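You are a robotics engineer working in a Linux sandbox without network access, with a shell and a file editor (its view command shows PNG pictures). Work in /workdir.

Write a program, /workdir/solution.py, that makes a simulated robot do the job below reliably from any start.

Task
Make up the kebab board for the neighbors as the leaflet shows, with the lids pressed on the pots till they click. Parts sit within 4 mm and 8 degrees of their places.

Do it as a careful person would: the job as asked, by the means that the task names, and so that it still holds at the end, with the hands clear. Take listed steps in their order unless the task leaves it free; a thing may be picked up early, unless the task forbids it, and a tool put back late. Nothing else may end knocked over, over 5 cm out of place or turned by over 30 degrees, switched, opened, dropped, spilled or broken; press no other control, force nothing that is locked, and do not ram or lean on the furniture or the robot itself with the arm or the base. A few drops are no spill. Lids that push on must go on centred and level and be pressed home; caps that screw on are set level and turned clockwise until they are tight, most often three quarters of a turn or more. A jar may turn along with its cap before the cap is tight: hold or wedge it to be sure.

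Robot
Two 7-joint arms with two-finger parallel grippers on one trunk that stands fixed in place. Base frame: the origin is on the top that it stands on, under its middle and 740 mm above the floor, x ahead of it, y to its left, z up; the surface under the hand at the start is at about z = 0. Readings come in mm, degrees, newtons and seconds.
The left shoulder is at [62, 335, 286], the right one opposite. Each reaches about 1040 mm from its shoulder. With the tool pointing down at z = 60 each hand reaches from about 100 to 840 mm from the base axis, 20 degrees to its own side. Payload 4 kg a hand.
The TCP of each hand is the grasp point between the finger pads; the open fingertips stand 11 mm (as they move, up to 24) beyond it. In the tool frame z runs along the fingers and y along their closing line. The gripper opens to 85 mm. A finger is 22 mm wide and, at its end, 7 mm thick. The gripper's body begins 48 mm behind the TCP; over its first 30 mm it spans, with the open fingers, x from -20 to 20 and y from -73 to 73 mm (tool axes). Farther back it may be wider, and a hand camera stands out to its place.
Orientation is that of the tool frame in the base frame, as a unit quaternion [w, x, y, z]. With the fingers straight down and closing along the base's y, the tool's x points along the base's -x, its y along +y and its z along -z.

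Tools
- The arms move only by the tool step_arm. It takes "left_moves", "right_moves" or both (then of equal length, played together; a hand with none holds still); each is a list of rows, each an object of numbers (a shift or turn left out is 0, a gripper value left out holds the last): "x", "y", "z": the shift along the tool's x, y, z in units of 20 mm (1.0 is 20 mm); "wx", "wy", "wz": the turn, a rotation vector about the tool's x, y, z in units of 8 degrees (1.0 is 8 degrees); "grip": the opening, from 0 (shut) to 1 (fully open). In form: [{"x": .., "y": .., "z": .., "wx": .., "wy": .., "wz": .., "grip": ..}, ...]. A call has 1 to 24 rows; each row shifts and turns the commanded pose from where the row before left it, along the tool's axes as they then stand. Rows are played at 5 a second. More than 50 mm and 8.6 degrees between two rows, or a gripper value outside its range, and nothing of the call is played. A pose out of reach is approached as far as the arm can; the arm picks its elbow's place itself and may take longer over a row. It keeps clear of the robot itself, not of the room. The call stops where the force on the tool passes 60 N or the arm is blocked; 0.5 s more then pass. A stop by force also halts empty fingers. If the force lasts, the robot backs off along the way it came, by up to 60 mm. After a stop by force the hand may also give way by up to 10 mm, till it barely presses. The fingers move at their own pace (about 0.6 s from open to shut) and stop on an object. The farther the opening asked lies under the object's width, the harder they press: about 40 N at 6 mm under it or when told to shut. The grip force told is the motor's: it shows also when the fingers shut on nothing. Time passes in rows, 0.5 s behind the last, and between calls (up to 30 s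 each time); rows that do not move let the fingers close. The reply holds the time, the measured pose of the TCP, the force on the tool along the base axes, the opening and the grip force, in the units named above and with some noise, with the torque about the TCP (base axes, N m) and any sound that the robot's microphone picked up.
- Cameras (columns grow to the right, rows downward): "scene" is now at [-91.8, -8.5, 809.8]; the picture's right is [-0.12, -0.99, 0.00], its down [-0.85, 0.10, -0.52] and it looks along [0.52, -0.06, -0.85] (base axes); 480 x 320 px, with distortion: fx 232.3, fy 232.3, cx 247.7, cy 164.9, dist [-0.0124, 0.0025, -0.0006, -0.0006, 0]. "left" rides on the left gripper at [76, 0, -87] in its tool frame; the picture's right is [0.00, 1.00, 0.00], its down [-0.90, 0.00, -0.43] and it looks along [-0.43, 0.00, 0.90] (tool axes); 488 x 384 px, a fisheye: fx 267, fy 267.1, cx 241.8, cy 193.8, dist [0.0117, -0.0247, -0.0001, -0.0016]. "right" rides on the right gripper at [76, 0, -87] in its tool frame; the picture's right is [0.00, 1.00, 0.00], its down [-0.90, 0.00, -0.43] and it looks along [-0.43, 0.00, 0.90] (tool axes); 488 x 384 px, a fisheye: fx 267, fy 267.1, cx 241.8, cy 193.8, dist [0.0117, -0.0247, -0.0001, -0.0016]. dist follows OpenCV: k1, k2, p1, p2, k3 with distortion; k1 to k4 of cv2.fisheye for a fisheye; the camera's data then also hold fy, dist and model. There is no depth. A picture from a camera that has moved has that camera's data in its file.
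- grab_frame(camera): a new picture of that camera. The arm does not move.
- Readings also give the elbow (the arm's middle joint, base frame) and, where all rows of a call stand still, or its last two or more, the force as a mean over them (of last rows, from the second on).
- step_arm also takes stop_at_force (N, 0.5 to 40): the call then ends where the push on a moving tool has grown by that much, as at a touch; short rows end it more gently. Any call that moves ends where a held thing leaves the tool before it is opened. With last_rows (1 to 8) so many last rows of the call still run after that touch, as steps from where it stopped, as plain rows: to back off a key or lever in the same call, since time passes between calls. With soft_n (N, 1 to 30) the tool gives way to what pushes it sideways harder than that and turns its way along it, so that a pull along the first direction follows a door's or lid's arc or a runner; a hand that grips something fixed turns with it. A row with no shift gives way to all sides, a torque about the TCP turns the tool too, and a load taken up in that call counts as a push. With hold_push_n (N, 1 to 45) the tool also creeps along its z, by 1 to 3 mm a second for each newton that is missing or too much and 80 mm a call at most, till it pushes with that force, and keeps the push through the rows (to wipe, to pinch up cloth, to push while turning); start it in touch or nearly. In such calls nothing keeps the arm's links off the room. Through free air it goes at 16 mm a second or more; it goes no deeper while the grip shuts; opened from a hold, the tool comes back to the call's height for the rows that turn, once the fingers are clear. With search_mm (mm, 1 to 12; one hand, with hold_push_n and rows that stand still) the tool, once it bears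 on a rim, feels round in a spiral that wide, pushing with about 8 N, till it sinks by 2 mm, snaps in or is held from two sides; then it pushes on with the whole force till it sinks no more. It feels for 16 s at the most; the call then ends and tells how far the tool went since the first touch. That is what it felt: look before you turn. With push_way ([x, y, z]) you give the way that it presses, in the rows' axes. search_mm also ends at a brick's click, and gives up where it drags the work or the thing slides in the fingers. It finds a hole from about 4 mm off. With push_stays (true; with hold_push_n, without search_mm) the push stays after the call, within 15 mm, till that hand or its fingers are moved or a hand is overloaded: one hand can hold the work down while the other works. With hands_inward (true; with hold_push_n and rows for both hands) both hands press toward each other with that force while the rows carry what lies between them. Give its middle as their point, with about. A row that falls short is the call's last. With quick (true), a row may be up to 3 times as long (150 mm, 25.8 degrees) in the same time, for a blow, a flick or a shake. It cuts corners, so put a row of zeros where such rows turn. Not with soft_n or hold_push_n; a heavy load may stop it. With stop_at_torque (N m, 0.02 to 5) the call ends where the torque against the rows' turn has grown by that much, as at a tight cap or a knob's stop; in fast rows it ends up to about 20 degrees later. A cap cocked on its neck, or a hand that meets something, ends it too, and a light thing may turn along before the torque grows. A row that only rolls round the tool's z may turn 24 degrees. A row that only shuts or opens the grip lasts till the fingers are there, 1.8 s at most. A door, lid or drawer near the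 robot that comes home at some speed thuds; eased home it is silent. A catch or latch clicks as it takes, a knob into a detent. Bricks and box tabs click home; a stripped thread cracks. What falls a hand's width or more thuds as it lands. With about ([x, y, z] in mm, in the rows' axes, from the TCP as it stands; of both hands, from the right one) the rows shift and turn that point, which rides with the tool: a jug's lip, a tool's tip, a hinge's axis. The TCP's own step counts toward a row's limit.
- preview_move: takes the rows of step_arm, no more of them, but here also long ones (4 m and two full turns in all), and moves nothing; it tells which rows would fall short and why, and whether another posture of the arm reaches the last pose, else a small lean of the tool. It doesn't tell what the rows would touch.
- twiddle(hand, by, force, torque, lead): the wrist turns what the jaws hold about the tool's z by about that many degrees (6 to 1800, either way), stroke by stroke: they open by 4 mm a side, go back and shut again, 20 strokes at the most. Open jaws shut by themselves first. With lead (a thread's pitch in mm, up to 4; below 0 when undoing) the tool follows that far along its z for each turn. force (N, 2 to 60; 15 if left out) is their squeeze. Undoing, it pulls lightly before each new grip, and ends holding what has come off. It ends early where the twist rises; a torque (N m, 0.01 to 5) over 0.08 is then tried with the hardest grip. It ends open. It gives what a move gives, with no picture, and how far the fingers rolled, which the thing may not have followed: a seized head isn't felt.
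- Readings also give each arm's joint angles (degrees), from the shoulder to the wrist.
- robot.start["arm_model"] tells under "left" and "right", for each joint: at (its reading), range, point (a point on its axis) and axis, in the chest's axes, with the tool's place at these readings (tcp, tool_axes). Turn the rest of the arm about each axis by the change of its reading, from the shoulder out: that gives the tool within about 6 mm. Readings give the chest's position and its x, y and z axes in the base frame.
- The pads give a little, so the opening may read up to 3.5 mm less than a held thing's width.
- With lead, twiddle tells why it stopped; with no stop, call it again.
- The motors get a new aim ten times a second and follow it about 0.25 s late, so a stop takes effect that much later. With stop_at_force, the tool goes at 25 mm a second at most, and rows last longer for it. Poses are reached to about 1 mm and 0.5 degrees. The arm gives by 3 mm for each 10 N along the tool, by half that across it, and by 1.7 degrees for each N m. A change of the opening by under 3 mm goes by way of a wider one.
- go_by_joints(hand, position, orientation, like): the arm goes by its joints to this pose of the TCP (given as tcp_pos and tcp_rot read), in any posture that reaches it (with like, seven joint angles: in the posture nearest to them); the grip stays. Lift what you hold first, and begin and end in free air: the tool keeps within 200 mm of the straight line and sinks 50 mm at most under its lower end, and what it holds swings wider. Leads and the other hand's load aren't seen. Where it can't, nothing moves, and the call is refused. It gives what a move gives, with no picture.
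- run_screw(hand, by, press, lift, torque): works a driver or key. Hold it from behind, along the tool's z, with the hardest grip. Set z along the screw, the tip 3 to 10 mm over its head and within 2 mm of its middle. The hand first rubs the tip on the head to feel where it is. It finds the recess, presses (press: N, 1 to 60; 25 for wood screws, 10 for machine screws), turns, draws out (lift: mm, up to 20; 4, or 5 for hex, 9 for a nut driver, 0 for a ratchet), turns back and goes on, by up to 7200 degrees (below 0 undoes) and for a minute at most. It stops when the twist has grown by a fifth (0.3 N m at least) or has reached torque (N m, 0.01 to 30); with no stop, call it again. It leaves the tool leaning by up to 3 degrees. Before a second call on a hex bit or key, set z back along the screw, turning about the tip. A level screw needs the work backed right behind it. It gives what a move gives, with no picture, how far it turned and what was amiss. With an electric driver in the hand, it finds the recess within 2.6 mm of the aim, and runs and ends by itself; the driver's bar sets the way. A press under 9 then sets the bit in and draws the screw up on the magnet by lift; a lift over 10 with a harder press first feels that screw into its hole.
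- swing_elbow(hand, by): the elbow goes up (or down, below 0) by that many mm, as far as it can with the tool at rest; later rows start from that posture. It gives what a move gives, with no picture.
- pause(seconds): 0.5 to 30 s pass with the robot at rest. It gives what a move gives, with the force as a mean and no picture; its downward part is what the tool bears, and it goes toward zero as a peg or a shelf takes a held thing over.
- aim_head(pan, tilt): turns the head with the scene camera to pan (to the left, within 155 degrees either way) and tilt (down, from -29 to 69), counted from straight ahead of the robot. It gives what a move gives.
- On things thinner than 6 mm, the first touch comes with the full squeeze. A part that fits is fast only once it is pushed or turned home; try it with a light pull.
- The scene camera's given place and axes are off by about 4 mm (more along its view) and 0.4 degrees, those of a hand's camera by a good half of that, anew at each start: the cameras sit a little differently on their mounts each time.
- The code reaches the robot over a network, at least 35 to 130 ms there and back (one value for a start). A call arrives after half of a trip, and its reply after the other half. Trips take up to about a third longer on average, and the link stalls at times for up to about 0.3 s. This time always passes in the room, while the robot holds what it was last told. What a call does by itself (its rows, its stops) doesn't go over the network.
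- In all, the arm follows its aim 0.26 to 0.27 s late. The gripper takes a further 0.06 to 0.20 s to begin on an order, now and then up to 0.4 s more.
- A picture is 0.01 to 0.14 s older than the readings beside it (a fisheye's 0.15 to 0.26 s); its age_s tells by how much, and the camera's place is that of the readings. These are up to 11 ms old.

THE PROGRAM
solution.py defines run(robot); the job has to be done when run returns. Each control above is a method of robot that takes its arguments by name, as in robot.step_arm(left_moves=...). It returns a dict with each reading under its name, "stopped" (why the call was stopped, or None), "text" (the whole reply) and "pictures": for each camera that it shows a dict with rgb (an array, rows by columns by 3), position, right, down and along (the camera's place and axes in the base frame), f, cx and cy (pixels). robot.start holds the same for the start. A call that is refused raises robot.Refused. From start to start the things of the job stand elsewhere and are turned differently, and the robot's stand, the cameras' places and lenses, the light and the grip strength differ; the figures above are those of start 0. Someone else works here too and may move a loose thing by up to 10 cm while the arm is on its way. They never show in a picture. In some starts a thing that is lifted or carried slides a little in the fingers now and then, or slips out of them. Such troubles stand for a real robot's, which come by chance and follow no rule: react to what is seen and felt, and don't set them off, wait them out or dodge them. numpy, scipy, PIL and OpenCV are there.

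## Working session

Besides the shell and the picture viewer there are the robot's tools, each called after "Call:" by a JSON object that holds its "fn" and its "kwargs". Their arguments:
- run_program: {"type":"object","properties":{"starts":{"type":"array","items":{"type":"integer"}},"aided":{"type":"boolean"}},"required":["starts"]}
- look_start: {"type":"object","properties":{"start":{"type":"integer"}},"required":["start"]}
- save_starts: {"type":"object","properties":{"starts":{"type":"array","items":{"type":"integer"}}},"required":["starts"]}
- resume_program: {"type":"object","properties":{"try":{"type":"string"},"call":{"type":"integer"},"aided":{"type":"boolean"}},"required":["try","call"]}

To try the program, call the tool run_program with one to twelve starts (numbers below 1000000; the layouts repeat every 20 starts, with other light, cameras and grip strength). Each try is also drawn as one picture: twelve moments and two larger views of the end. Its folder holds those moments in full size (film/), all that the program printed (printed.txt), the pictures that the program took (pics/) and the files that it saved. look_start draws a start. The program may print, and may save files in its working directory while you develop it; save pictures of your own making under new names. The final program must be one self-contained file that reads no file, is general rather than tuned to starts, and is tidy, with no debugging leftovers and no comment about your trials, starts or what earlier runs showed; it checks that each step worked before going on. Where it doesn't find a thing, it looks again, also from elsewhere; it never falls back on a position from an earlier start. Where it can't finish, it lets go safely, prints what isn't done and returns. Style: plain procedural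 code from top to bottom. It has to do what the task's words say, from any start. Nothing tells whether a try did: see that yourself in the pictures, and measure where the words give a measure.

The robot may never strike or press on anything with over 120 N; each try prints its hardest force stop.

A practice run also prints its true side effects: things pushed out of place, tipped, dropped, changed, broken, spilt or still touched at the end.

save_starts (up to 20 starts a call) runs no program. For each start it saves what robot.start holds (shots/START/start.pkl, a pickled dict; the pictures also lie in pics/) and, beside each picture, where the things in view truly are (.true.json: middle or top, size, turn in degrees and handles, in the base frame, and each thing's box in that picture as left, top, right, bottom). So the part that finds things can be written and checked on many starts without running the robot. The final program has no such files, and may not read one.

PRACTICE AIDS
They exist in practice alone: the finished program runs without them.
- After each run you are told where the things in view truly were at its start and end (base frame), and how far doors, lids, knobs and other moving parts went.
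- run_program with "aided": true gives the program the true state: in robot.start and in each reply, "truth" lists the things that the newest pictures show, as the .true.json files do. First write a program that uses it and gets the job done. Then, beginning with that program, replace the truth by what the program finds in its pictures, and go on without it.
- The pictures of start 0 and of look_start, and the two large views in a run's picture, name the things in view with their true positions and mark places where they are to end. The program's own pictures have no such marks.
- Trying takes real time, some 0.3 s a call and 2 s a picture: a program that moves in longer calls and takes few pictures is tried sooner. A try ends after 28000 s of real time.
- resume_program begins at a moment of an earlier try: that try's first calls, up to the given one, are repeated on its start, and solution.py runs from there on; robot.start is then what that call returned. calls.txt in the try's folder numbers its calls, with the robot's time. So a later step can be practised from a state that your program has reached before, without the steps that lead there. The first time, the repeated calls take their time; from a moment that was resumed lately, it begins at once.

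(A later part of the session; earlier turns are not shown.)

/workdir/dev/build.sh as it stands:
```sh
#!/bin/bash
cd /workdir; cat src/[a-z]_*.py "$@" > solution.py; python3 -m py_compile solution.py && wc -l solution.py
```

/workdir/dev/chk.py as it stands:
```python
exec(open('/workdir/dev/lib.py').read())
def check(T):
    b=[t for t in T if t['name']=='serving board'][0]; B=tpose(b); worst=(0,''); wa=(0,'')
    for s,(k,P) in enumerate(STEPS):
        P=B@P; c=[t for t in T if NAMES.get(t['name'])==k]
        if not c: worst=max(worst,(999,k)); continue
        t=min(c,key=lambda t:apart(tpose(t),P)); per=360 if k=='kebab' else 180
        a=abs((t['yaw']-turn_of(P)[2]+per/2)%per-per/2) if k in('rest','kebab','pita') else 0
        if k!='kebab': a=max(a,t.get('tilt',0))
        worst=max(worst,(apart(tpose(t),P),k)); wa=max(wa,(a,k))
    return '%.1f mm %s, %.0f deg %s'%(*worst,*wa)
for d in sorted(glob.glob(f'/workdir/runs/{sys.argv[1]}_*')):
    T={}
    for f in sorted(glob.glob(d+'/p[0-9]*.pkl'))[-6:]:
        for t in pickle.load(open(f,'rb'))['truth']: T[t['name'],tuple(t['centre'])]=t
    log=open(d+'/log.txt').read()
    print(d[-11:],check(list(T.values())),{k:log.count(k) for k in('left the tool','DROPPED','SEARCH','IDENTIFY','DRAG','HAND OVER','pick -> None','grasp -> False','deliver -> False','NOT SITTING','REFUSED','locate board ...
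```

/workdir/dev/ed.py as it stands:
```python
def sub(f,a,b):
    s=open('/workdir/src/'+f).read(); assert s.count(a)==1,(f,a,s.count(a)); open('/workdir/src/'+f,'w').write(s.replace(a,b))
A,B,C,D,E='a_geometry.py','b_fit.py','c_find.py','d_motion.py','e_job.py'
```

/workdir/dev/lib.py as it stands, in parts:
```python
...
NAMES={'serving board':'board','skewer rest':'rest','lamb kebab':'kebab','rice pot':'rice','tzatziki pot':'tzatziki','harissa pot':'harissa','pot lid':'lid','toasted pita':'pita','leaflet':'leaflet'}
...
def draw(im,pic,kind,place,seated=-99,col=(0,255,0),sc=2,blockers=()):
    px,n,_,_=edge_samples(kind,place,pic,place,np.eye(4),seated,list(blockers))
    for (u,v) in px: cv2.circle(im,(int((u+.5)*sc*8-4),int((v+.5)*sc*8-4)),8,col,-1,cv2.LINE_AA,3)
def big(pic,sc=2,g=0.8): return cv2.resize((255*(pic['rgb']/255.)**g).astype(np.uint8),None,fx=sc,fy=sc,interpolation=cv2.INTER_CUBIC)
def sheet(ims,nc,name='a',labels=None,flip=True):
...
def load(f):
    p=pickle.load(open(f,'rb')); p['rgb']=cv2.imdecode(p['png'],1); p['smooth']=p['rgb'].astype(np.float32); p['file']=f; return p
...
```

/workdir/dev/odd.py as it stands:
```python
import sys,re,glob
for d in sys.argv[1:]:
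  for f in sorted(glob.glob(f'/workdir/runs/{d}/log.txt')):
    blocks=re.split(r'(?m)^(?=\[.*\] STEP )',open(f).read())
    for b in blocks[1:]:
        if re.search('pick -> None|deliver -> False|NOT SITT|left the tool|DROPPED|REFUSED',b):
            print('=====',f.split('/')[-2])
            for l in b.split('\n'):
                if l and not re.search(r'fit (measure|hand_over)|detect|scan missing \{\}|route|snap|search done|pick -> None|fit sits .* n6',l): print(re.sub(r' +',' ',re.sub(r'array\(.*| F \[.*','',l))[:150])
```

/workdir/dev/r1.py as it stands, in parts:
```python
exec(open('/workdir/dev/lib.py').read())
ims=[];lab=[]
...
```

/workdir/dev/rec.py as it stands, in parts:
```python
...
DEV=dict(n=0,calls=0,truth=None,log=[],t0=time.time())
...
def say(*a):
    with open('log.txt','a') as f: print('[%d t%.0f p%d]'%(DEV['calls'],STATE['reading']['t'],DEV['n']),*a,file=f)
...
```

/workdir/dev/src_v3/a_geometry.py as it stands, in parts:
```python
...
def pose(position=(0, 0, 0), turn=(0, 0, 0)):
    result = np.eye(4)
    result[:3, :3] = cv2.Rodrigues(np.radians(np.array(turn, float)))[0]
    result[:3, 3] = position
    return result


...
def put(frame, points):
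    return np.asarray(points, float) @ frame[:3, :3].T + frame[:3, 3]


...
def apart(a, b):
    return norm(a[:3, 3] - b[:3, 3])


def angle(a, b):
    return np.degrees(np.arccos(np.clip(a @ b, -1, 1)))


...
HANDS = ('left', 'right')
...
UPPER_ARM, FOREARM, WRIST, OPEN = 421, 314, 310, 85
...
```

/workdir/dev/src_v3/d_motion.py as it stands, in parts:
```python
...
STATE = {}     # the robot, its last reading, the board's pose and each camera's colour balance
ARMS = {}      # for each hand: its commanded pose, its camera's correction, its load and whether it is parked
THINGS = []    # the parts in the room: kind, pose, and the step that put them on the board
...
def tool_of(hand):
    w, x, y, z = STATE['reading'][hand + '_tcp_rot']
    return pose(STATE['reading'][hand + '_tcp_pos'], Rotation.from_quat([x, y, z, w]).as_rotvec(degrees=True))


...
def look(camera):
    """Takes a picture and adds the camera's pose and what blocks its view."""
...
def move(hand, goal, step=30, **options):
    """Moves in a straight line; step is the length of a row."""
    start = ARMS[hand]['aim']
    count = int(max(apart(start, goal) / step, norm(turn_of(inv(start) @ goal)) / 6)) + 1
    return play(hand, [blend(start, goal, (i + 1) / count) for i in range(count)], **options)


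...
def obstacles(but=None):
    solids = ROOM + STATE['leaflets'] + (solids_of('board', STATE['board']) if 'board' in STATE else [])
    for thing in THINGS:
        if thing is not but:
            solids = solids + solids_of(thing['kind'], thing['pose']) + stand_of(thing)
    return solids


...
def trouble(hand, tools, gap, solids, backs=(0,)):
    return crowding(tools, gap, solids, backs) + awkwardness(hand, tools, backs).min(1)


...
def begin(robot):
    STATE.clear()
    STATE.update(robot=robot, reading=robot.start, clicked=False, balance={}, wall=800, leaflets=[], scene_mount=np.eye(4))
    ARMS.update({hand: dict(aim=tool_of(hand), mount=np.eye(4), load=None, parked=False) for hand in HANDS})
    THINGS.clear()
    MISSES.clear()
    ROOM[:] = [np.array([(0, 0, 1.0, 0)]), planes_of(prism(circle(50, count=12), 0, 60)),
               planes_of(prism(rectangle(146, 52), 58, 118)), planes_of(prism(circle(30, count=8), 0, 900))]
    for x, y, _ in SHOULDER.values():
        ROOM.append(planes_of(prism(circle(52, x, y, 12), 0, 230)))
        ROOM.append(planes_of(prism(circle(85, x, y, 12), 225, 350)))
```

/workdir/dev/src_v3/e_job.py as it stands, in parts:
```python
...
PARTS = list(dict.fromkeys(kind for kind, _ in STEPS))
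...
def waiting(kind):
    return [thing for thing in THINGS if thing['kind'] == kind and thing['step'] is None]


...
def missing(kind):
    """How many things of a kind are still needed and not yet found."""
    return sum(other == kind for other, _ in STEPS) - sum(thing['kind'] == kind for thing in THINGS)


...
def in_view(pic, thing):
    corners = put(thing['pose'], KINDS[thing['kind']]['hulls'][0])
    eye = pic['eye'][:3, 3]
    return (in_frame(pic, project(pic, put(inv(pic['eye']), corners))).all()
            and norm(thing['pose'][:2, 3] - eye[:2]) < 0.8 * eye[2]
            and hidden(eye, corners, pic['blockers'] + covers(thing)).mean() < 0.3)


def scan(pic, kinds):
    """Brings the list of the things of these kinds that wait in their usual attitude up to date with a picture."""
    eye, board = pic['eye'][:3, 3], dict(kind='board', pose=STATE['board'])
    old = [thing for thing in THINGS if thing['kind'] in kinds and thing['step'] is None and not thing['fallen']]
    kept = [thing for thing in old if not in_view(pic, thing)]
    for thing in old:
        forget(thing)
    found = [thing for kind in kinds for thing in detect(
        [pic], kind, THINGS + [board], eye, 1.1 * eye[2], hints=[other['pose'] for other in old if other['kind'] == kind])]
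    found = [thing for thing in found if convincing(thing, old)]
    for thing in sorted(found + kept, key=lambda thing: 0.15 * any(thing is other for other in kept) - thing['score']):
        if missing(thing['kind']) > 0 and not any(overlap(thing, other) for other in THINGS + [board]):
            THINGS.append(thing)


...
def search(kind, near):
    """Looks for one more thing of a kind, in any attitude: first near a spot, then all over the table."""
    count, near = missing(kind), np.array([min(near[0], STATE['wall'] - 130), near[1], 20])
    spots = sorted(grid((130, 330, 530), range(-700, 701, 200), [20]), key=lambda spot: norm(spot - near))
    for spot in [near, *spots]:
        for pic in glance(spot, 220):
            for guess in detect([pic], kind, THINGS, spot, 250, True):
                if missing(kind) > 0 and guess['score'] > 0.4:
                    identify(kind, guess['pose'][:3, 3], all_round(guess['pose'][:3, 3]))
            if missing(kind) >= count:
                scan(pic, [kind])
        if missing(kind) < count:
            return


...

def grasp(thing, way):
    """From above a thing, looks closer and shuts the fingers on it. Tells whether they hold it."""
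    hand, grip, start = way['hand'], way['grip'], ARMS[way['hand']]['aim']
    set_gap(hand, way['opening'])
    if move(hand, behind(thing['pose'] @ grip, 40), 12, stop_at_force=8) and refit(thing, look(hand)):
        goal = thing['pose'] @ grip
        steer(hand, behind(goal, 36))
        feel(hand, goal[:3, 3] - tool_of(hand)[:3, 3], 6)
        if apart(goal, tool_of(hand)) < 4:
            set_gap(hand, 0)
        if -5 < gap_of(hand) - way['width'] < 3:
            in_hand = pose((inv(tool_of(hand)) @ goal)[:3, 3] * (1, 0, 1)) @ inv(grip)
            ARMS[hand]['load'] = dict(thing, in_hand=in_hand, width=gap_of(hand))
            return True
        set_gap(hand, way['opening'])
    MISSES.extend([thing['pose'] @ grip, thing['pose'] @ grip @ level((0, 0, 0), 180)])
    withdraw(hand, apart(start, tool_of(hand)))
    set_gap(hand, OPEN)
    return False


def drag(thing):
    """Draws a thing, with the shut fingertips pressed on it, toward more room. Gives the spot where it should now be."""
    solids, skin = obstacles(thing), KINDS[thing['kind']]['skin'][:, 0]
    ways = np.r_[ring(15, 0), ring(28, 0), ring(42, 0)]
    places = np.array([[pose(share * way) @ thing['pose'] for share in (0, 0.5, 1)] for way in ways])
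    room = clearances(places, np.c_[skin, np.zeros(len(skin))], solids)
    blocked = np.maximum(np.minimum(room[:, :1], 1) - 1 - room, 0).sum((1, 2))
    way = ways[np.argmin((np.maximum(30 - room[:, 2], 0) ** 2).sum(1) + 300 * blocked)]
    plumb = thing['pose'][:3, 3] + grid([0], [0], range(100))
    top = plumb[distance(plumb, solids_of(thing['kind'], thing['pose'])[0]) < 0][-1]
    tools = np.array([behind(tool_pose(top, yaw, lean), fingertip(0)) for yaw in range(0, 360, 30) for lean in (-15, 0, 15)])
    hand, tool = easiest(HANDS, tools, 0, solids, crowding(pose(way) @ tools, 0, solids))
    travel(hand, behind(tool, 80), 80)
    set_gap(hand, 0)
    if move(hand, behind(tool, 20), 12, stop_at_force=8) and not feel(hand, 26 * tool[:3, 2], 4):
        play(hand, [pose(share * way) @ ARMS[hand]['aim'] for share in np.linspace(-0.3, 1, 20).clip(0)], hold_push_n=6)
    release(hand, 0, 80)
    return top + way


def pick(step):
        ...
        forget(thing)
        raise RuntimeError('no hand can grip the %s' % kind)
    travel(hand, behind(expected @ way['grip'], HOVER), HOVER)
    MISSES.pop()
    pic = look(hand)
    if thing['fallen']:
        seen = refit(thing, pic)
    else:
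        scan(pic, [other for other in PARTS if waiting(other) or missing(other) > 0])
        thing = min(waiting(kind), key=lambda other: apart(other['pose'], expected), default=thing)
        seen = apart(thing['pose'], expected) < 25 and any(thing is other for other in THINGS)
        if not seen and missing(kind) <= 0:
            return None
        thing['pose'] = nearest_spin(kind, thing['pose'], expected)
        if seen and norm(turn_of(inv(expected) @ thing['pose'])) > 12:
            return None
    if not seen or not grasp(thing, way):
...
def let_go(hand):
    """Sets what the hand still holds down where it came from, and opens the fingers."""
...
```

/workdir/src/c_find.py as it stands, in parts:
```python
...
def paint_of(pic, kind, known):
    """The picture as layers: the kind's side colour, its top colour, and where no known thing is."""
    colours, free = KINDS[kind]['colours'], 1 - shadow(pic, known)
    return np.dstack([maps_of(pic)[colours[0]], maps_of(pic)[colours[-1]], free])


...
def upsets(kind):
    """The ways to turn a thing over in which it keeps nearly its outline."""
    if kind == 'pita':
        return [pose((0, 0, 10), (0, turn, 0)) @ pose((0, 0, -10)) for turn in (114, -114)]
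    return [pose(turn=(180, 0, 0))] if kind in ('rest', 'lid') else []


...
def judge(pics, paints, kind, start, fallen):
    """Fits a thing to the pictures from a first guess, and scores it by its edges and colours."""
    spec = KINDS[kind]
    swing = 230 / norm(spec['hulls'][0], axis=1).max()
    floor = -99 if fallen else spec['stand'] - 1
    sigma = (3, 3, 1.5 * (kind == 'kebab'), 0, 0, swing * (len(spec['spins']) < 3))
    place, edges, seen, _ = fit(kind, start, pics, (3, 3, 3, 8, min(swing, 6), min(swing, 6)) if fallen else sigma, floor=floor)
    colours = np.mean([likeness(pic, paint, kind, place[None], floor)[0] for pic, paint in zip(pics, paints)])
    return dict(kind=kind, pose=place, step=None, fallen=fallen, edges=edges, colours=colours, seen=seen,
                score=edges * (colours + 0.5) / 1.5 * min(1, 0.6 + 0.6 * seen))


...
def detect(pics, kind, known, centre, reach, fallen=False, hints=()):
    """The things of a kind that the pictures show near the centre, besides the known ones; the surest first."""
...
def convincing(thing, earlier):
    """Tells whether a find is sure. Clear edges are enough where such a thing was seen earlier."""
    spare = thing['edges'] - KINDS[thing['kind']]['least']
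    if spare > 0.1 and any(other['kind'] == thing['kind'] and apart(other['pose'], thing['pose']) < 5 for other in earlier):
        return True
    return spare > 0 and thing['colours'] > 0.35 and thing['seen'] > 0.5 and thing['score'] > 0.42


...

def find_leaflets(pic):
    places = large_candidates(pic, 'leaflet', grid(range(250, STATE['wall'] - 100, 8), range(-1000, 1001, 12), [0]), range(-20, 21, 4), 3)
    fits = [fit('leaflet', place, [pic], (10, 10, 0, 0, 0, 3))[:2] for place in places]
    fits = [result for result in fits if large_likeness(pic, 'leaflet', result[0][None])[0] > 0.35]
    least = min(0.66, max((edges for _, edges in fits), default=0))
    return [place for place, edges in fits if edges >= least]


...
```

```bash
cd /workdir && cat > /tmp/e2.py <<'EOF'
exec(open('/workdir/dev/ed.py').read())
sub(E,'''def scan(pic, kinds):
    """Brings the list of the things of these kinds that wait in their usual attitude up to date with a picture."""
    eye, board = pic['eye'][:3, 3], dict(kind='board', pose=STATE['board'])''','''def scan(pics, kinds):
    """Brings the list of the things of these kinds that wait in their usual attitude up to date with the pictures."""
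    eye, board = pics[0]['eye'][:3, 3], dict(kind='board', pose=STATE['board'])''')
sub(E,"kept = [thing for thing in old if not in_view(pic, thing)]","kept = [thing for thing in old if not all(in_view(pic, thing) for pic in pics)]")
sub(E,"        [pic], kind, THINGS + [board], eye,","        pics, kind, THINGS + [board], eye,")
sub(E,"            scan(pic, kinds)\n","            scan([pic], kinds)\n")
sub(E,"                scan(pic, [kind])\n","                scan([pic], [kind])\n")
sub(E,"        scan(pic, [other for other in PARTS if waiting(other) or missing(other) > 0])",
"        pics = [pic, peek(hand)] if kind in ('rest', 'pita') else [pic]\n        scan(pics, [other for other in PARTS if waiting(other) or missing(other) > 0])")
sub(E,'''def grasp(thing, way):''','''def peek(hand):
    """A picture from beside the hand's place, for a thing that it sees edge-on from there."""
    start, sides = ARMS[hand]['aim'], np.array([70, -70, 45, -45, 0])
    tools = start @ [pose((0, side, 0)) for side in sides]
    move(hand, tools[np.argmin(trouble(hand, tools, OPEN, obstacles()) - 2 * np.abs(sides))])
    pic = look(hand)
    move(hand, start)
    return pic


def grasp(thing, way):''')
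sub(E,"        if apart(goal, tool_of(hand)) < 4:","        if apart(goal, tool_of(hand)) < (7.5 if thing['kind'] == 'kebab' else 4):")
sub(E,"    way = ways[np.argmin((np.maximum(30 - room[:, 2], 0) ** 2).sum(1) + 300 * blocked)]",
"    whim = STATE['random'].uniform(0, 100, len(ways)) + 3 * norm(ways, axis=1) + 5 * np.abs(ways @ thing['pose'][:3, 0]) * (thing['kind'] == 'kebab')\n    way = ways[np.argmin((np.maximum(30 - room[:, 2], 0) ** 2).sum(1) + 300 * blocked + whim)]")
sub(D,"scene_mount=np.eye(4))","scene_mount=np.eye(4),\n                 random=np.random.default_rng(0))")
sub(C,"if spare > 0.1 and any(","if spare > 0.05 and any(")
EOF
python /tmp/e2.py
cat > dev/id.py <<'EOF'
exec(open('/workdir/dev/lib.py').read())
kind=sys.argv[1]; ims=[]
for a in sys.argv[2:]:
    r,s,n=a.split(':'); ps=[load(f'/workdir/runs/{r}_start{s}/p{int(n)+i:03d}.pkl') for i in range(3)]; p=ps[-1]
    STATE.update(balance=p['white'],wall=p['wall'],leaflets=p['leaflets'])
    spot=np.mean([put(q['tool'],(30,0,120)) for q in ps],0)
    tt=min([x for x in p['truth'] if NAMES.get(x['name'])==kind],key=lambda x:norm(x['centre']-spot))
    known=[t for t in p['things'] if t['kind']!=kind or norm(t['pose'][:3,3]-tt['centre'])>15]
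    print(a,tt['centre'],tt['tilt'],tt['yaw']); paints=[paint_of(q,kind,known) for q in ps]
    T=lambda t:'%s t%.0f e%.2f c%.2f s%.3f'%(t['pose'][:3,3].round(),angle(t['pose'][:3,2],np.array([0,0,1.])),t['edges'],t['colours'],t['score'])
    for f in (False,True):
        R=detect(ps,kind,known,spot,70,f); print('  ',f,[T(t) for t in R])
    for u in upsets(kind): print('   upset',T(judge(ps,paints,kind,R[0]['pose']@u,True)))
    for q in ps:
        im=big(q,1); draw(im,q,kind,R[0]['pose'],-99,sc=1); ims.append(im)
sheet(ims,3)
EOF
python dev/id.py rest 019:36:22 019:39:25 019:39:30
```

```text
019:36:22 [485.0, 254.0, 30.0] 22 -105.0
   False ['[491. 252.  31.] t0 e0.43 c0.59 s0.311']
   True ['[483. 254.  31.] t155 e0.66 c0.86 s0.595']
   upset [484. 254.  31.] t25 e0.65 c0.86 s0.588
019:39:25 [610.0, 446.0, 31.0] 0 -71.0
   False ['[609. 446.  31.] t0 e0.63 c0.68 s0.494']
   True ['[611. 447.  31.] t5 e0.59 c0.67 s0.461']
   upset [612. 447.  30.] t175 e0.54 c0.62 s0.405
019:39:30 [610.0, 446.0, 31.0] 0 -71.0
   False ['[610. 446.  31.] t0 e0.61 c0.47 s0.392']
   True ['[610. 446.  31.] t178 e0.62 c0.60 s0.451']
   upset [610. 447.  31.] t2 e0.62 c0.48 s0.408
```

View /workdir/out/a.png

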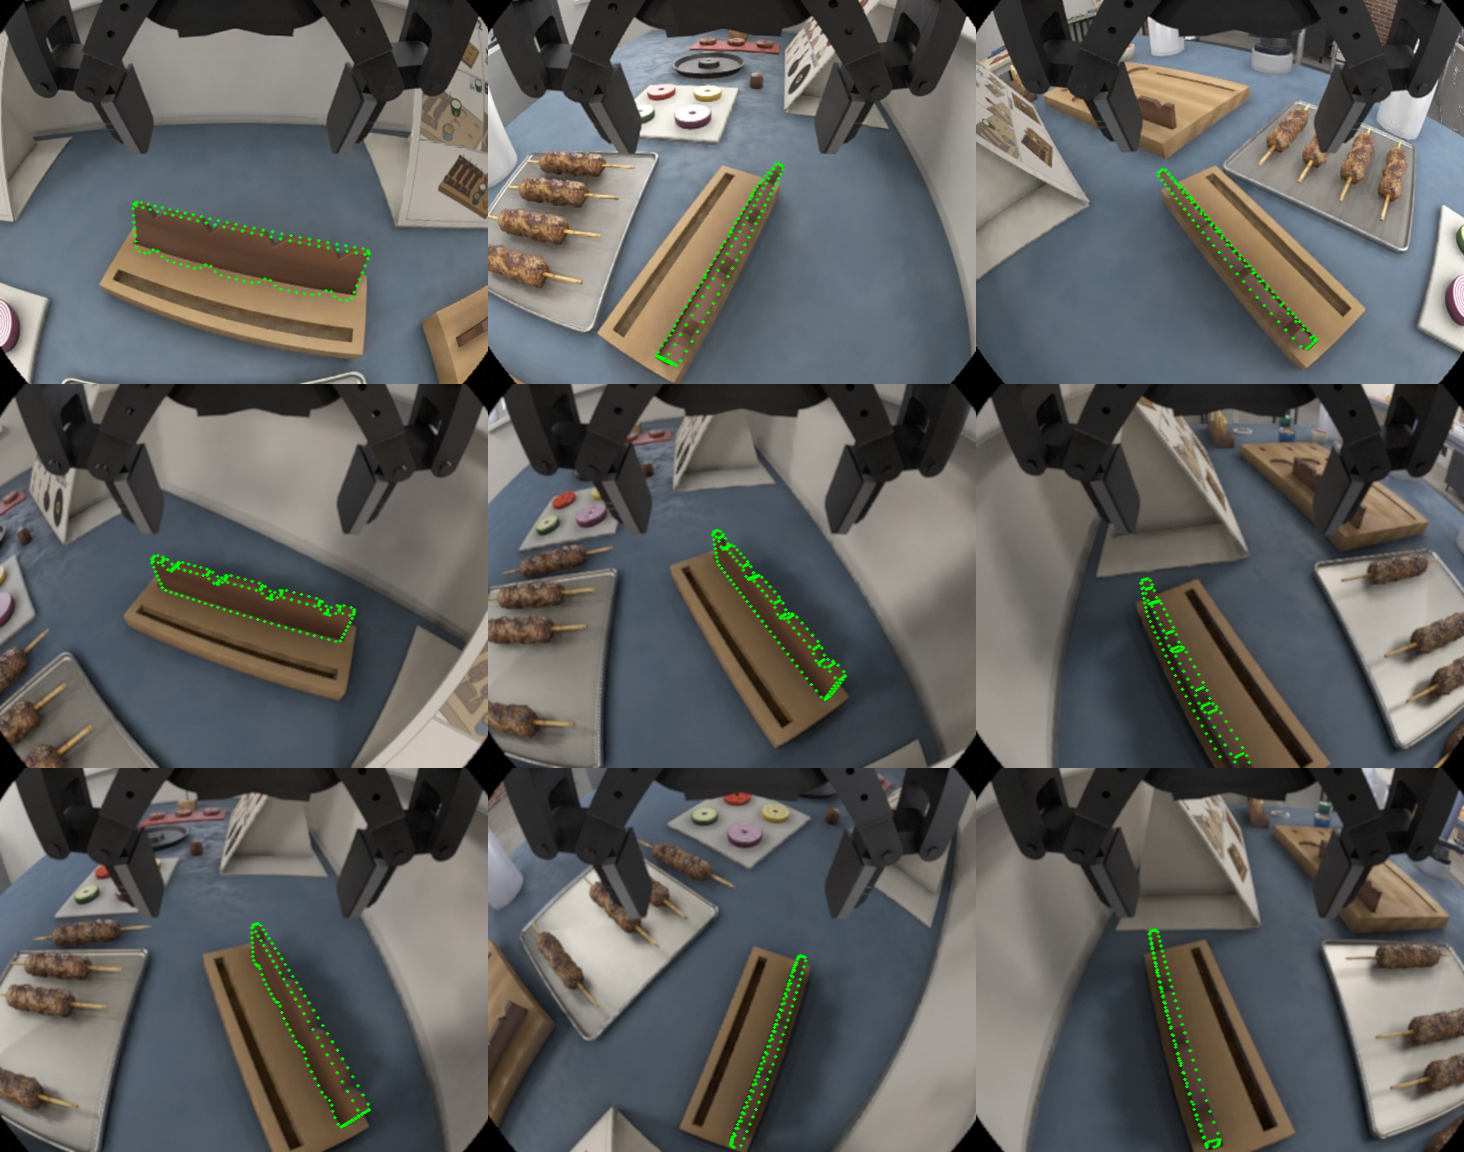

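```bash
cd /workdir && cat > /tmp/e3.py <<'EOF'
exec(open('/workdir/dev/ed.py').read())
sub(C,'''    return dict(kind=kind, pose=place, step=None, fallen=fallen, edges=edges, colours=colours, seen=seen,
                score=edges * (colours + 0.5) / 1.5 * min(1, 0.6 + 0.6 * seen))''','''    unlikely = 0.06 * max(-place[2, 2], 0) * (kind == 'rest')
    return dict(kind=kind, pose=place, step=None, fallen=fallen, edges=edges, colours=colours, seen=seen,
                score=edges * (colours + 0.5) / 1.5 * min(1, 0.6 + 0.6 * seen) - unlikely)''')
EOF
python /tmp/e3.py; python dev/id.py rest 019:36:22 019:39:30; time python dev/f2.py 2>&1 | tee out/f2.txt | awk '{print $2, ($NF=="BAD"||$NF=="none")?"BAD":"ok"}' | sort | uniq -c; grep -E "BAD|none" out/f2.txt
cat >> dev/drop.py <<'EOF'
_do2=do_step
def do_step(step):
    if step in DEV.setdefault('gave',set()): return
    try: _do2(step)
    except Exception as e:
        DEV['gave'].add(step); say('GAVE UP',step,traceback.format_exc()[-300:])
        for h in HANDS: let_go(h)
EOF
sed -i 's/^DROP=.*/DROP=dict(rest=0.35,kebab=0.2,rice=0.4,tzatziki=0.4,harissa=0.4,lid=0.4,pita=0.5)/' dev/drop.py; dev/build.sh dev/rec.py dev/log.py dev/drop.py
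```

```text
019:36:22 [485.0, 254.0, 30.0] 22 -105.0
   False ['[491. 252.  31.] t0 e0.43 c0.59 s0.311']
   True ['[485. 254.  30.] t21 e0.64 c0.88 s0.589']
   upset [483. 254.  31.] t155 e0.66 c0.90 s0.559
019:39:30 [610.0, 446.0, 31.0] 0 -71.0
   False ['[610. 446.  31.] t0 e0.61 c0.47 s0.392']
   True ['[610. 447.  31.] t2 e0.62 c0.48 s0.408']
   upset [610. 447.  31.] t178 e0.62 c0.61 s0.396
      4 harissa ok
      8 kebab ok
     13 lid ok
      2 pita BAD
     14 pita ok
      2 rest BAD
     14 rest ok
      8 rice ok
      3 tzatziki ok
24 pita     n3 err 67.7 tilt  77/ 90 e 0.78 l 0.84  next e 0.65 l 0.90 t15 BAD
57 pita     n3 err 14.4 tilt  59/ 57 e 0.53 l 0.73  next e 0.00 l 0.00 t12 BAD
32 rest     n3 err 123.8 tilt  90/ 90 e 0.81 l 0.75  next e 0.48 l 0.50 t20 BAD
49 rest     n3 err 2.6 tilt  91/ 82 e 0.63 l 0.82  next e 0.00 l 0.00 t18 BAD
1736 solution.py
real	6m56.396s
user	12m55.494s
sys	0m31.599s
```

Call:
{"fn": "run_program", "kwargs": {"starts": [40,41,42,43,44,45,46,47], "aided": true}}

```text
start 40: the program ran to its end; ended at 1430 s after 787 calls; force stops 0; side effects: none; picture: runs/020_start40/film.png
truly, at the start (base frame, mm): serving board middle [334.0, -17.0, 14.0], turned -89.0 degrees; skewer rest middle [509.0, 342.0, 31.0], turned -88.0 degrees; skewer rest middle [549.0, 343.0, 31.0], turned -88.0 degrees; lamb kebab middle [334.0, 445.0, 17.0], turned -18.0 degrees; lamb kebab middle [319.0, 395.0, 17.0], turned -17.0 degrees; lamb kebab middle [304.0, 344.0, 17.0], turned -15.0 degrees; lamb kebab middle [290.0, 293.0, 17.0], turned -14.0 degrees; rice pot middle [309.0, -379.0, 21.0], turned -59.0 degrees; toasted pita middle [443.0, -337.0, 47.0], turned -94.0 degrees; tzatziki pot middle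 [320.0, -265.0, 21.0], turned 80.0 degrees; toasted pita middle [436.0, -437.0, 47.0], turned -94.0 degrees; harissa pot middle [230.0, -535.0, 21.0], turned 30.0 degrees; toasted pita middle [429.0, -537.0, 47.0], turned -94.0 degrees; pot lid middle [604.0, -454.0, 5.0], turned 135.0 degrees; pot lid middle [629.0, -356.0, 5.0], turned -111.0 degrees; pot lid middle [166.0, -290.0, 5.0], turned 64.0 degrees
truly, at the end (base frame, mm): serving board middle [334.0, -17.0, 14.0], turned -89.0 degrees; skewer rest middle [408.0, 75.0, 39.0], turned -89.0 degrees; skewer rest middle [258.0, 74.0, 39.0], turned -89.0 degrees; lamb kebab middle [332.0, 0.0, 56.0], turned 1.0 degrees; lamb kebab middle [335.0, 150.0, 56.0], turned 1.0 degrees; lamb kebab middle [334.0, 100.0, 56.0], turned 1.0 degrees; lamb kebab middle [333.0, 50.0, 56.0], turned 1.0 degrees; rice pot middle [264.0, -78.0, 40.0], turned -109.0 degrees; toasted pita middle [335.0, -169.0, 47.0], turned 91.0 degrees; tzatziki pot middle [335.0, -77.0, 40.0], turned 93.0 degrees; toasted pita middle [406.0, -169.0, 47.0], turned -89.0 degrees; harissa pot middle [406.0, -78.0, 40.0], turned 51.0 degrees; toasted pita middle [263.0, -170.0, 47.0], turned -89.0 degrees; pot lid middle [264.0, -78.0, 59.0], turned -176.0 degrees; pot lid middle [335.0, -77.0, 59.0], turned -63.0 degrees; pot lid middle [406.0, -78.0, 59.0], turned 65.0 degrees
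The kebab board is made up.

start 41: the program ran to its end; ended at 1621 s after 878 calls; force stops 0; side effects: none; picture: runs/020_start41/film.png
truly, at the start (base frame, mm): serving board middle [293.0, -230.0, 14.0], turned -91.0 degrees; skewer rest middle [492.0, 179.0, 31.0], turned -82.0 degrees; skewer rest middle [532.0, 185.0, 31.0], turned -82.0 degrees; lamb kebab middle [326.0, 208.0, 17.0], turned -4.0 degrees; lamb kebab middle [276.0, 288.0, 13.0], turned 14.0 degrees; lamb kebab middle [295.0, 86.0, 17.0], turned 7.0 degrees; lamb kebab middle [644.0, 157.0, 13.0], turned -104.0 degrees; rice pot middle [275.0, -623.0, 21.0], turned -90.0 degrees; toasted pita middle [451.0, -476.0, 47.0], turned -90.0 degrees; tzatziki pot middle [102.0, -650.0, 21.0], turned -59.0 degrees; toasted pita middle [450.0, -576.0, 47.0], turned -90.0 degrees; harissa pot middle [374.0, -574.0, 21.0], turned 93.0 degrees; toasted pita middle [450.0, -676.0, 47.0], turned -90.0 degrees; pot lid middle [603.0, -652.0, 5.0], turned 101.0 degrees; pot lid middle [309.0, -737.0, 5.0], turned 42.0 degrees; pot lid middle [644.0, -526.0, 5.0], turned 46.0 degrees
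truly, at the end (base frame, mm): serving board middle [293.0, -230.0, 14.0], turned -91.0 degrees; skewer rest middle [370.0, -139.0, 39.0], turned -91.0 degrees; skewer rest middle [221.0, -136.0, 39.0], turned 89.0 degrees; lamb kebab middle [294.0, -213.0, 56.0], turned -1.0 degrees; lamb kebab middle [296.0, -113.0, 56.0], turned -1.0 degrees; lamb kebab middle [295.0, -163.0, 56.0], turned -1.0 degrees; lamb kebab middle [297.0, -63.0, 56.0], turned -1.0 degrees; rice pot middle [220.0, -288.0, 40.0], turned 4.0 degrees; toasted pita middle [289.0, -382.0, 47.0], turned -91.0 degrees; tzatziki pot middle [293.0, -289.0, 40.0], turned 108.0 degrees; toasted pita middle [361.0, -384.0, 47.0], turned -91.0 degrees; harissa pot middle [365.0, -291.0, 40.0], turned 115.0 degrees; toasted pita middle [219.0, -380.0, 47.0], turned 89.0 degrees; pot lid middle [293.0, -289.0, 59.0], turned -13.0 degrees; pot lid middle [220.0, -288.0, 59.0], turned -7.0 degrees; pot lid middle [365.0, -291.0, 59.0], turned 162.0 degrees
The kebab board is made up.

start 42: the program ran to its end; ended at 1746 s after 920 calls; force stops 0; side effects: none; picture: runs/020_start42/film.png
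truly, at the start (base frame, mm): serving board middle [307.0, 180.0, 14.0], turned -90.0 degrees; skewer rest middle [441.0, 550.0, 31.0], turned -98.0 degrees; skewer rest middle [480.0, 545.0, 31.0], turned -98.0 degrees; lamb kebab middle [235.0, 599.0, 17.0], turned 0.0 degrees; lamb kebab middle [621.0, 512.0, 13.0], turned -88.0 degrees; lamb kebab middle [199.0, 519.0, 17.0], turned -172.0 degrees; lamb kebab middle [240.0, 440.0, 17.0], turned 4.0 degrees; rice pot middle [124.0, -25.0, 21.0], turned 43.0 degrees; toasted pita middle [486.0, -109.0, 47.0], turned -92.0 degrees; tzatziki pot middle [189.0, -132.0, 21.0], turned -98.0 degrees; toasted pita middle [482.0, -209.0, 47.0], turned -92.0 degrees; harissa pot middle [366.0, -262.0, 21.0], turned 133.0 degrees; toasted pita middle [479.0, -309.0, 47.0], turned -92.0 degrees; pot lid middle [650.0, -107.0, 5.0], turned -6.0 degrees; pot lid middle [207.0, -237.0, 5.0], turned 143.0 degrees; pot lid middle [345.0, -121.0, 5.0], turned -75.0 degrees
truly, at the end (base frame, mm): serving board middle [307.0, 180.0, 14.0], turned -90.0 degrees; skewer rest middle [233.0, 272.0, 39.0], turned 90.0 degrees; skewer rest middle [382.0, 272.0, 39.0], turned -90.0 degrees; lamb kebab middle [307.0, 197.0, 56.0], turned 0.0 degrees; lamb kebab middle [308.0, 297.0, 56.0], turned 0.0 degrees; lamb kebab middle [309.0, 347.0, 56.0], turned 0.0 degrees; lamb kebab middle [308.0, 247.0, 56.0], turned 0.0 degrees; rice pot middle [235.0, 121.0, 40.0], turned 176.0 degrees; toasted pita middle [378.0, 27.0, 47.0], turned -90.0 degrees; tzatziki pot middle [306.0, 120.0, 40.0], turned -123.0 degrees; toasted pita middle [306.0, 27.0, 47.0], turned -90.0 degrees; harissa pot middle [378.0, 120.0, 40.0], turned 130.0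 degrees; toasted pita middle [234.0, 29.0, 47.0], turned 90.0 degrees; pot lid middle [378.0, 120.0, 59.0], turned 29.0 degrees; pot lid middle [306.0, 120.0, 59.0], turned 158.0 degrees; pot lid middle [235.0, 121.0, 59.0], turned -86.0 degrees
The kebab board is made up.

start 43: the program ran to its end; ended at 1233 s after 670 calls; force stops 0; side effects: none; picture: runs/020_start43/film.png
truly, at the start (base frame, mm): serving board middle [293.0, 47.0, 14.0], turned -90.0 degrees; skewer rest middle [529.0, 376.0, 31.0], turned -53.0 degrees; skewer rest middle [561.0, 401.0, 31.0], turned -53.0 degrees; lamb kebab middle [277.0, 485.0, 17.0], turned -8.0 degrees; lamb kebab middle [271.0, 432.0, 17.0], turned -7.0 degrees; lamb kebab middle [265.0, 379.0, 17.0], turned -5.0 degrees; lamb kebab middle [260.0, 327.0, 17.0], turned -4.0 degrees; rice pot middle [306.0, -342.0, 21.0], turned -178.0 degrees; toasted pita middle [393.0, -227.0, 47.0], turned -87.0 degrees; tzatziki pot middle [207.0, -308.0, 21.0], turned -117.0 degrees; toasted pita middle [399.0, -327.0, 47.0], turned -87.0 degrees; harissa pot middle [99.0, -436.0, 21.0], turned 164.0 degrees; toasted pita middle [405.0, -427.0, 47.0], turned -87.0 degrees; pot lid middle [580.0, -287.0, 5.0], turned -90.0 degrees; pot lid middle [222.0, -410.0, 5.0], turned -116.0 degrees; pot lid middle [307.0, -208.0, 5.0], turned 166.0 degrees
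truly, at the end (base frame, mm): serving board middle [293.0, 47.0, 14.0], turned -90.0 degrees; skewer rest middle [369.0, 138.0, 39.0], turned -90.0 degrees; skewer rest middle [218.0, 140.0, 39.0], turned 90.0 degrees; lamb kebab middle [293.0, 64.0, 56.0], turned 0.0 degrees; lamb kebab middle [294.0, 114.0, 56.0], turned 0.0 degrees; lamb kebab middle [294.0, 164.0, 56.0], turned 0.0 degrees; lamb kebab middle [296.0, 214.0, 56.0], turned 0.0 degrees; rice pot middle [221.0, -13.0, 40.0], turned 104.0 degrees; toasted pita middle [219.0, -104.0, 47.0], turned -90.0 degrees; tzatziki pot middle [292.0, -12.0, 40.0], turned 178.0 degrees; toasted pita middle [365.0, -106.0, 47.0], turned -90.0 degrees; harissa pot middle [364.0, -12.0, 40.0], turned 170.0 degrees; toasted pita middle [291.0, -104.0, 47.0], turned 90.0 degrees; pot lid middle [292.0, -12.0, 59.0], turned -30.0 degrees; pot lid middle [364.0, -12.0, 59.0], turned -139.0 degrees; pot lid middle [221.0, -13.0, 59.0], turned -176.0 degrees
The kebab board is made up.

start 44: the program ran to its end; ended at 1369 s after 758 calls; force stops 0; side effects: none; picture: runs/020_start44/film.png
truly, at the start (base frame, mm): serving board middle [313.0, -212.0, 14.0], turned -88.0 degrees; skewer rest middle [511.0, 119.0, 31.0], turned -92.0 degrees; skewer rest middle [551.0, 117.0, 31.0], turned -92.0 degrees; lamb kebab middle [303.0, 211.0, 17.0], turned -4.0 degrees; lamb kebab middle [301.0, 158.0, 17.0], turned -3.0 degrees; lamb kebab middle [365.0, 275.0, 13.0], turned 179.0 degrees; lamb kebab middle [297.0, 52.0, 17.0], turned 0.0 degrees; rice pot middle [147.0, -663.0, 21.0], turned 74.0 degrees; toasted pita middle [433.0, -534.0, 47.0], turned -86.0 degrees; tzatziki pot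 middle [334.0, -607.0, 21.0], turned -59.0 degrees; toasted pita middle [440.0, -634.0, 47.0], turned -86.0 degrees; harissa pot middle [194.0, -498.0, 21.0], turned 177.0 degrees; toasted pita middle [446.0, -733.0, 47.0], turned -86.0 degrees; pot lid middle [533.0, -620.0, 5.0], turned -131.0 degrees; pot lid middle [226.0, -668.0, 5.0], turned 1.0 degrees; pot lid middle [296.0, -467.0, 5.0], turned -93.0 degrees
truly, at the end (base frame, mm): serving board middle [313.0, -212.0, 14.0], turned -88.0 degrees; skewer rest middle [235.0, -122.0, 39.0], turned 92.0 degrees; skewer rest middle [385.0, -117.0, 39.0], turned -88.0 degrees; lamb kebab middle [310.0, -94.0, 56.0], turned 2.0 degrees; lamb kebab middle [311.0, -144.0, 56.0], turned 2.0 degrees; lamb kebab middle [307.0, -44.0, 56.0], turned 2.0 degrees; lamb kebab middle [313.0, -194.0, 56.0], turned 2.0 degrees; rice pot middle [244.0, -274.0, 40.0], turned -148.0 degrees; toasted pita middle [389.0, -362.0, 47.0], turned -88.0 degrees; tzatziki pot middle [316.0, -272.0, 40.0], turned -29.0 degrees; toasted pita middle [246.0, -367.0, 47.0], turned -88.0 degrees; harissa pot middle [388.0, -269.0, 40.0], turned -161.0 degrees; toasted pita middle [317.0, -364.0, 47.0], turned -88.0 degrees; pot lid middle [388.0, -269.0, 59.0], turned -93.0 degrees; pot lid middle [244.0, -274.0, 59.0], turned 68.0 degrees; pot lid middle [316.0, -272.0, 59.0], turned -45.0 degrees
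The kebab board is made up.

start 45: the program ran to its end; ended at 1313 s after 727 calls; force stops 0; side effects: none; picture: runs/020_start45/film.png
truly, at the start (base frame, mm): serving board middle [290.0, 30.0, 14.0], turned -87.0 degrees; skewer rest middle [466.0, 372.0, 31.0], turned -92.0 degrees; skewer rest middle [506.0, 371.0, 31.0], turned -92.0 degrees; lamb kebab middle [285.0, 462.0, 17.0], turned -2.0 degrees; lamb kebab middle [371.0, 537.0, 13.0], turned 10.0 degrees; lamb kebab middle [285.0, 356.0, 17.0], turned 1.0 degrees; lamb kebab middle [285.0, 303.0, 17.0], turned 2.0 degrees; rice pot middle [156.0, -436.0, 21.0], turned 35.0 degrees; toasted pita middle [420.0, -240.0, 47.0], turned -90.0 degrees; tzatziki pot middle [325.0, -341.0, 21.0], turned -106.0 degrees; toasted pita middle [420.0, -340.0, 47.0], turned -90.0 degrees; harissa pot middle [305.0, -246.0, 21.0], turned -135.0 degrees; toasted pita middle [420.0, -440.0, 47.0], turned -90.0 degrees; pot lid middle [159.0, -271.0, 5.0], turned -110.0 degrees; pot lid middle [528.0, -362.0, 5.0], turned -38.0 degrees; pot lid middle [523.0, -261.0, 5.0], turned 17.0 degrees
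truly, at the end (base frame, mm): serving board middle [290.0, 30.0, 14.0], turned -87.0 degrees; skewer rest middle [210.0, 118.0, 39.0], turned 93.0 degrees; skewer rest middle [359.0, 126.0, 39.0], turned -87.0 degrees; lamb kebab middle [286.0, 97.0, 56.0], turned 3.0 degrees; lamb kebab middle [289.0, 47.0, 56.0], turned 3.0 degrees; lamb kebab middle [280.0, 197.0, 56.0], turned 3.0 degrees; lamb kebab middle [284.0, 147.0, 56.0], turned 3.0 degrees; rice pot middle [221.0, -34.0, 40.0], turned 38.0 degrees; toasted pita middle [226.0, -127.0, 47.0], turned -86.0 degrees; tzatziki pot middle [293.0, -30.0, 40.0], turned -92.0 degrees; toasted pita middle [299.0, -123.0, 47.0], turned -87.0 degrees; harissa pot middle [364.0, -26.0, 40.0], turned -125.0 degrees; toasted pita middle [370.0, -118.0, 47.0], turned -87.0 degrees; pot lid middle [293.0, -30.0, 59.0], turned -115.0 degrees; pot lid middle [221.0, -34.0, 59.0], turned -153.0 degrees; pot lid middle [364.0, -26.0, 59.0], turned 59.0 degrees
The kebab board is made up.

start 46: the program ran to its end; ended at 1154 s after 637 calls; force stops 0; side effects: none; picture: runs/020_start46/film.png
truly, at the start (base frame, mm): serving board middle [336.0, -18.0, 14.0], turned 94.0 degrees; skewer rest middle [493.0, 353.0, 31.0], turned -89.0 degrees; skewer rest middle [533.0, 353.0, 31.0], turned -89.0 degrees; lamb kebab middle [305.0, 485.0, 13.0], turned -179.0 degrees; lamb kebab middle [335.0, 359.0, 17.0], turned -1.0 degrees; lamb kebab middle [335.0, 306.0, 17.0], turned 1.0 degrees; lamb kebab middle [300.0, 254.0, 17.0], turned -179.0 degrees; rice pot middle [402.0, -297.0, 21.0], turned 83.0 degrees; toasted pita middle [479.0, -299.0, 47.0], turned -88.0 degrees; tzatziki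 pot middle [374.0, -405.0, 21.0], turned -154.0 degrees; toasted pita middle [483.0, -399.0, 47.0], turned -88.0 degrees; harissa pot middle [101.0, -227.0, 21.0], turned 135.0 degrees; toasted pita middle [487.0, -499.0, 47.0], turned -88.0 degrees; pot lid middle [238.0, -434.0, 5.0], turned 89.0 degrees; pot lid middle [589.0, -308.0, 5.0], turned -123.0 degrees; pot lid middle [348.0, -521.0, 5.0], turned 14.0 degrees
truly, at the end (base frame, mm): serving board middle [336.0, -18.0, 14.0], turned 94.0 degrees; skewer rest middle [417.0, -105.0, 39.0], turned -86.0 degrees; skewer rest middle [267.0, -114.0, 39.0], turned -86.0 degrees; lamb kebab middle [344.0, -134.0, 56.0], turned -176.0 degrees; lamb kebab middle [337.0, -35.0, 56.0], turned -176.0 degrees; lamb kebab middle [347.0, -184.0, 56.0], turned -176.0 degrees; lamb kebab middle [340.0, -85.0, 56.0], turned -176.0 degrees; rice pot middle [406.0, 46.0, 40.0], turned 123.0 degrees; toasted pita middle [255.0, 130.0, 47.0], turned 94.0 degrees; tzatziki pot middle [334.0, 43.0, 40.0], turned -71.0 degrees; toasted pita middle [400.0, 138.0, 47.0], turned -86.0 degrees; harissa pot middle [261.0, 39.0, 40.0], turned 171.0 degrees; toasted pita middle [326.0, 133.0, 47.0], turned -86.0 degrees; pot lid middle [261.0, 39.0, 59.0], turned 108.0 degrees; pot lid middle [334.0, 43.0, 59.0], turned -23.0 degrees; pot lid middle [406.0, 46.0, 59.0], turned -16.0 degrees
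The kebab board is made up.

start 47: the program ran to its end; ended at 1478 s after 802 calls; force stops 0; side effects: none; picture: runs/020_start47/film.png
truly, at the start (base frame, mm): serving board middle [292.0, -122.0, 14.0], turned -85.0 degrees; skewer rest middle [534.0, 259.0, 31.0], turned -95.0 degrees; skewer rest middle [573.0, 255.0, 31.0], turned -95.0 degrees; lamb kebab middle [302.0, 386.0, 13.0], turned 5.0 degrees; lamb kebab middle [360.0, 273.0, 17.0], turned -10.0 degrees; lamb kebab middle [338.0, 198.0, 17.0], turned 1.0 degrees; lamb kebab middle [338.0, 145.0, 17.0], turned 2.0 degrees; rice pot middle [78.0, -493.0, 21.0], turned 164.0 degrees; toasted pita middle [494.0, -405.0, 47.0], turned -95.0 degrees; tzatziki pot middle [375.0, -396.0, 21.0], turned 49.0 degrees; toasted pita middle [486.0, -504.0, 47.0], turned -95.0 degrees; harissa pot middle [214.0, -406.0, 21.0], turned -74.0 degrees; toasted pita middle [478.0, -604.0, 47.0], turned -95.0 degrees; pot lid middle [314.0, -571.0, 5.0], turned 87.0 degrees; pot lid middle [189.0, -630.0, 5.0], turned -166.0 degrees; pot lid middle [683.0, -492.0, 5.0], turned -71.0 degrees
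truly, at the end (base frame, mm): serving board middle [292.0, -122.0, 14.0], turned -85.0 degrees; skewer rest middle [359.0, -24.0, 39.0], turned -85.0 degrees; skewer rest middle [210.0, -37.0, 39.0], turned 95.0 degrees; lamb kebab middle [278.0, 44.0, 56.0], turned 5.0 degrees; lamb kebab middle [281.0, -6.0, 56.0], turned 5.0 degrees; lamb kebab middle [288.0, -55.0, 56.0], turned 5.0 degrees; lamb kebab middle [290.0, -105.0, 56.0], turned 5.0 degrees; rice pot middle [226.0, -189.0, 40.0], turned -173.0 degrees; toasted pita middle [306.0, -273.0, 47.0], turned 95.0 degrees; tzatziki pot middle [298.0, -182.0, 40.0], turned 55.0 degrees; toasted pita middle [377.0, -268.0, 47.0], turned -85.0 degrees; harissa pot middle [370.0, -176.0, 40.0], turned -108.0 degrees; toasted pita middle [235.0, -280.0, 47.0], turned -85.0 degrees; pot lid middle [226.0, -189.0, 59.0], turned 126.0 degrees; pot lid middle [298.0, -182.0, 59.0], turned -94.0 degrees; pot lid middle [370.0, -176.0, 59.0], turned 66.0 degrees
The kebab board is made up.
```

```bash
cd /workdir; python dev/chk.py 020; python dev/odd.py '020_*' > out/odd.txt; wc out/odd.txt; grep -hE "DROPPED|left the tool" runs/020_*/log.txt | sed 's/^\[[^]]*\]//' | cut -c1-60 | sort | uniq -c
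```

```text
020_start40 3.9 mm kebab, 0 deg tzatziki {'DROPPED': 5, 'SEARCH': 5, 'IDENTIFY': 7, 'DRAG': 1, 'HAND OVER': 1, 'pick -> None': 2, 'grasp -> False': 1} end; cpu 241 wall 2100
020_start41 1.6 mm rest, 0 deg rest {'DROPPED': 9, 'SEARCH': 9, 'IDENTIFY': 12, 'HAND OVER': 1} end; cpu 302 wall 2434
020_start42 2.0 mm kebab, 0 deg rest {'left the tool': 1, 'DROPPED': 6, 'SEARCH': 8, 'IDENTIFY': 10, 'HAND OVER': 4, 'pick -> None': 3, 'grasp -> False': 2} end; cpu 317 wall 2668
020_start43 3.0 mm kebab, 0 deg rest {'DROPPED': 3, 'SEARCH': 4, 'IDENTIFY': 5, 'pick -> None': 1} end; cpu 202 wall 1821
020_start44 1.5 mm kebab, 1 deg pita {'DROPPED': 6, 'SEARCH': 6, 'IDENTIFY': 6, 'HAND OVER': 1} end; cpu 227 wall 2068
020_start45 1.4 mm pita, 1 deg pita {'DROPPED': 5, 'SEARCH': 5, 'IDENTIFY': 5, 'HAND OVER': 1, 'REFUSED': 2} end; cpu 210 wall 1910
020_start46 2.9 mm pita, 0 deg kebab {'DROPPED': 3, 'SEARCH': 3, 'IDENTIFY': 4} end; cpu 190 wall 1651
020_start47 1.9 mm kebab, 0 deg rest {'DROPPED': 7, 'SEARCH': 7, 'IDENTIFY': 8, 'HAND OVER': 1, 'pick -> None': 1, 'grasp -> False': 1} end; cpu 272 wall 2206
 1195 17196 82962 out/odd.txt
      3   DROPPED harissa
      9   DROPPED kebab
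     10   DROPPED lid
      9   DROPPED pita
      3   DROPPED rest
      5   DROPPED rice
      5   DROPPED tzatziki
      1  do_step/pick/pick/move !! stopped in row 3 (left hand): the
```

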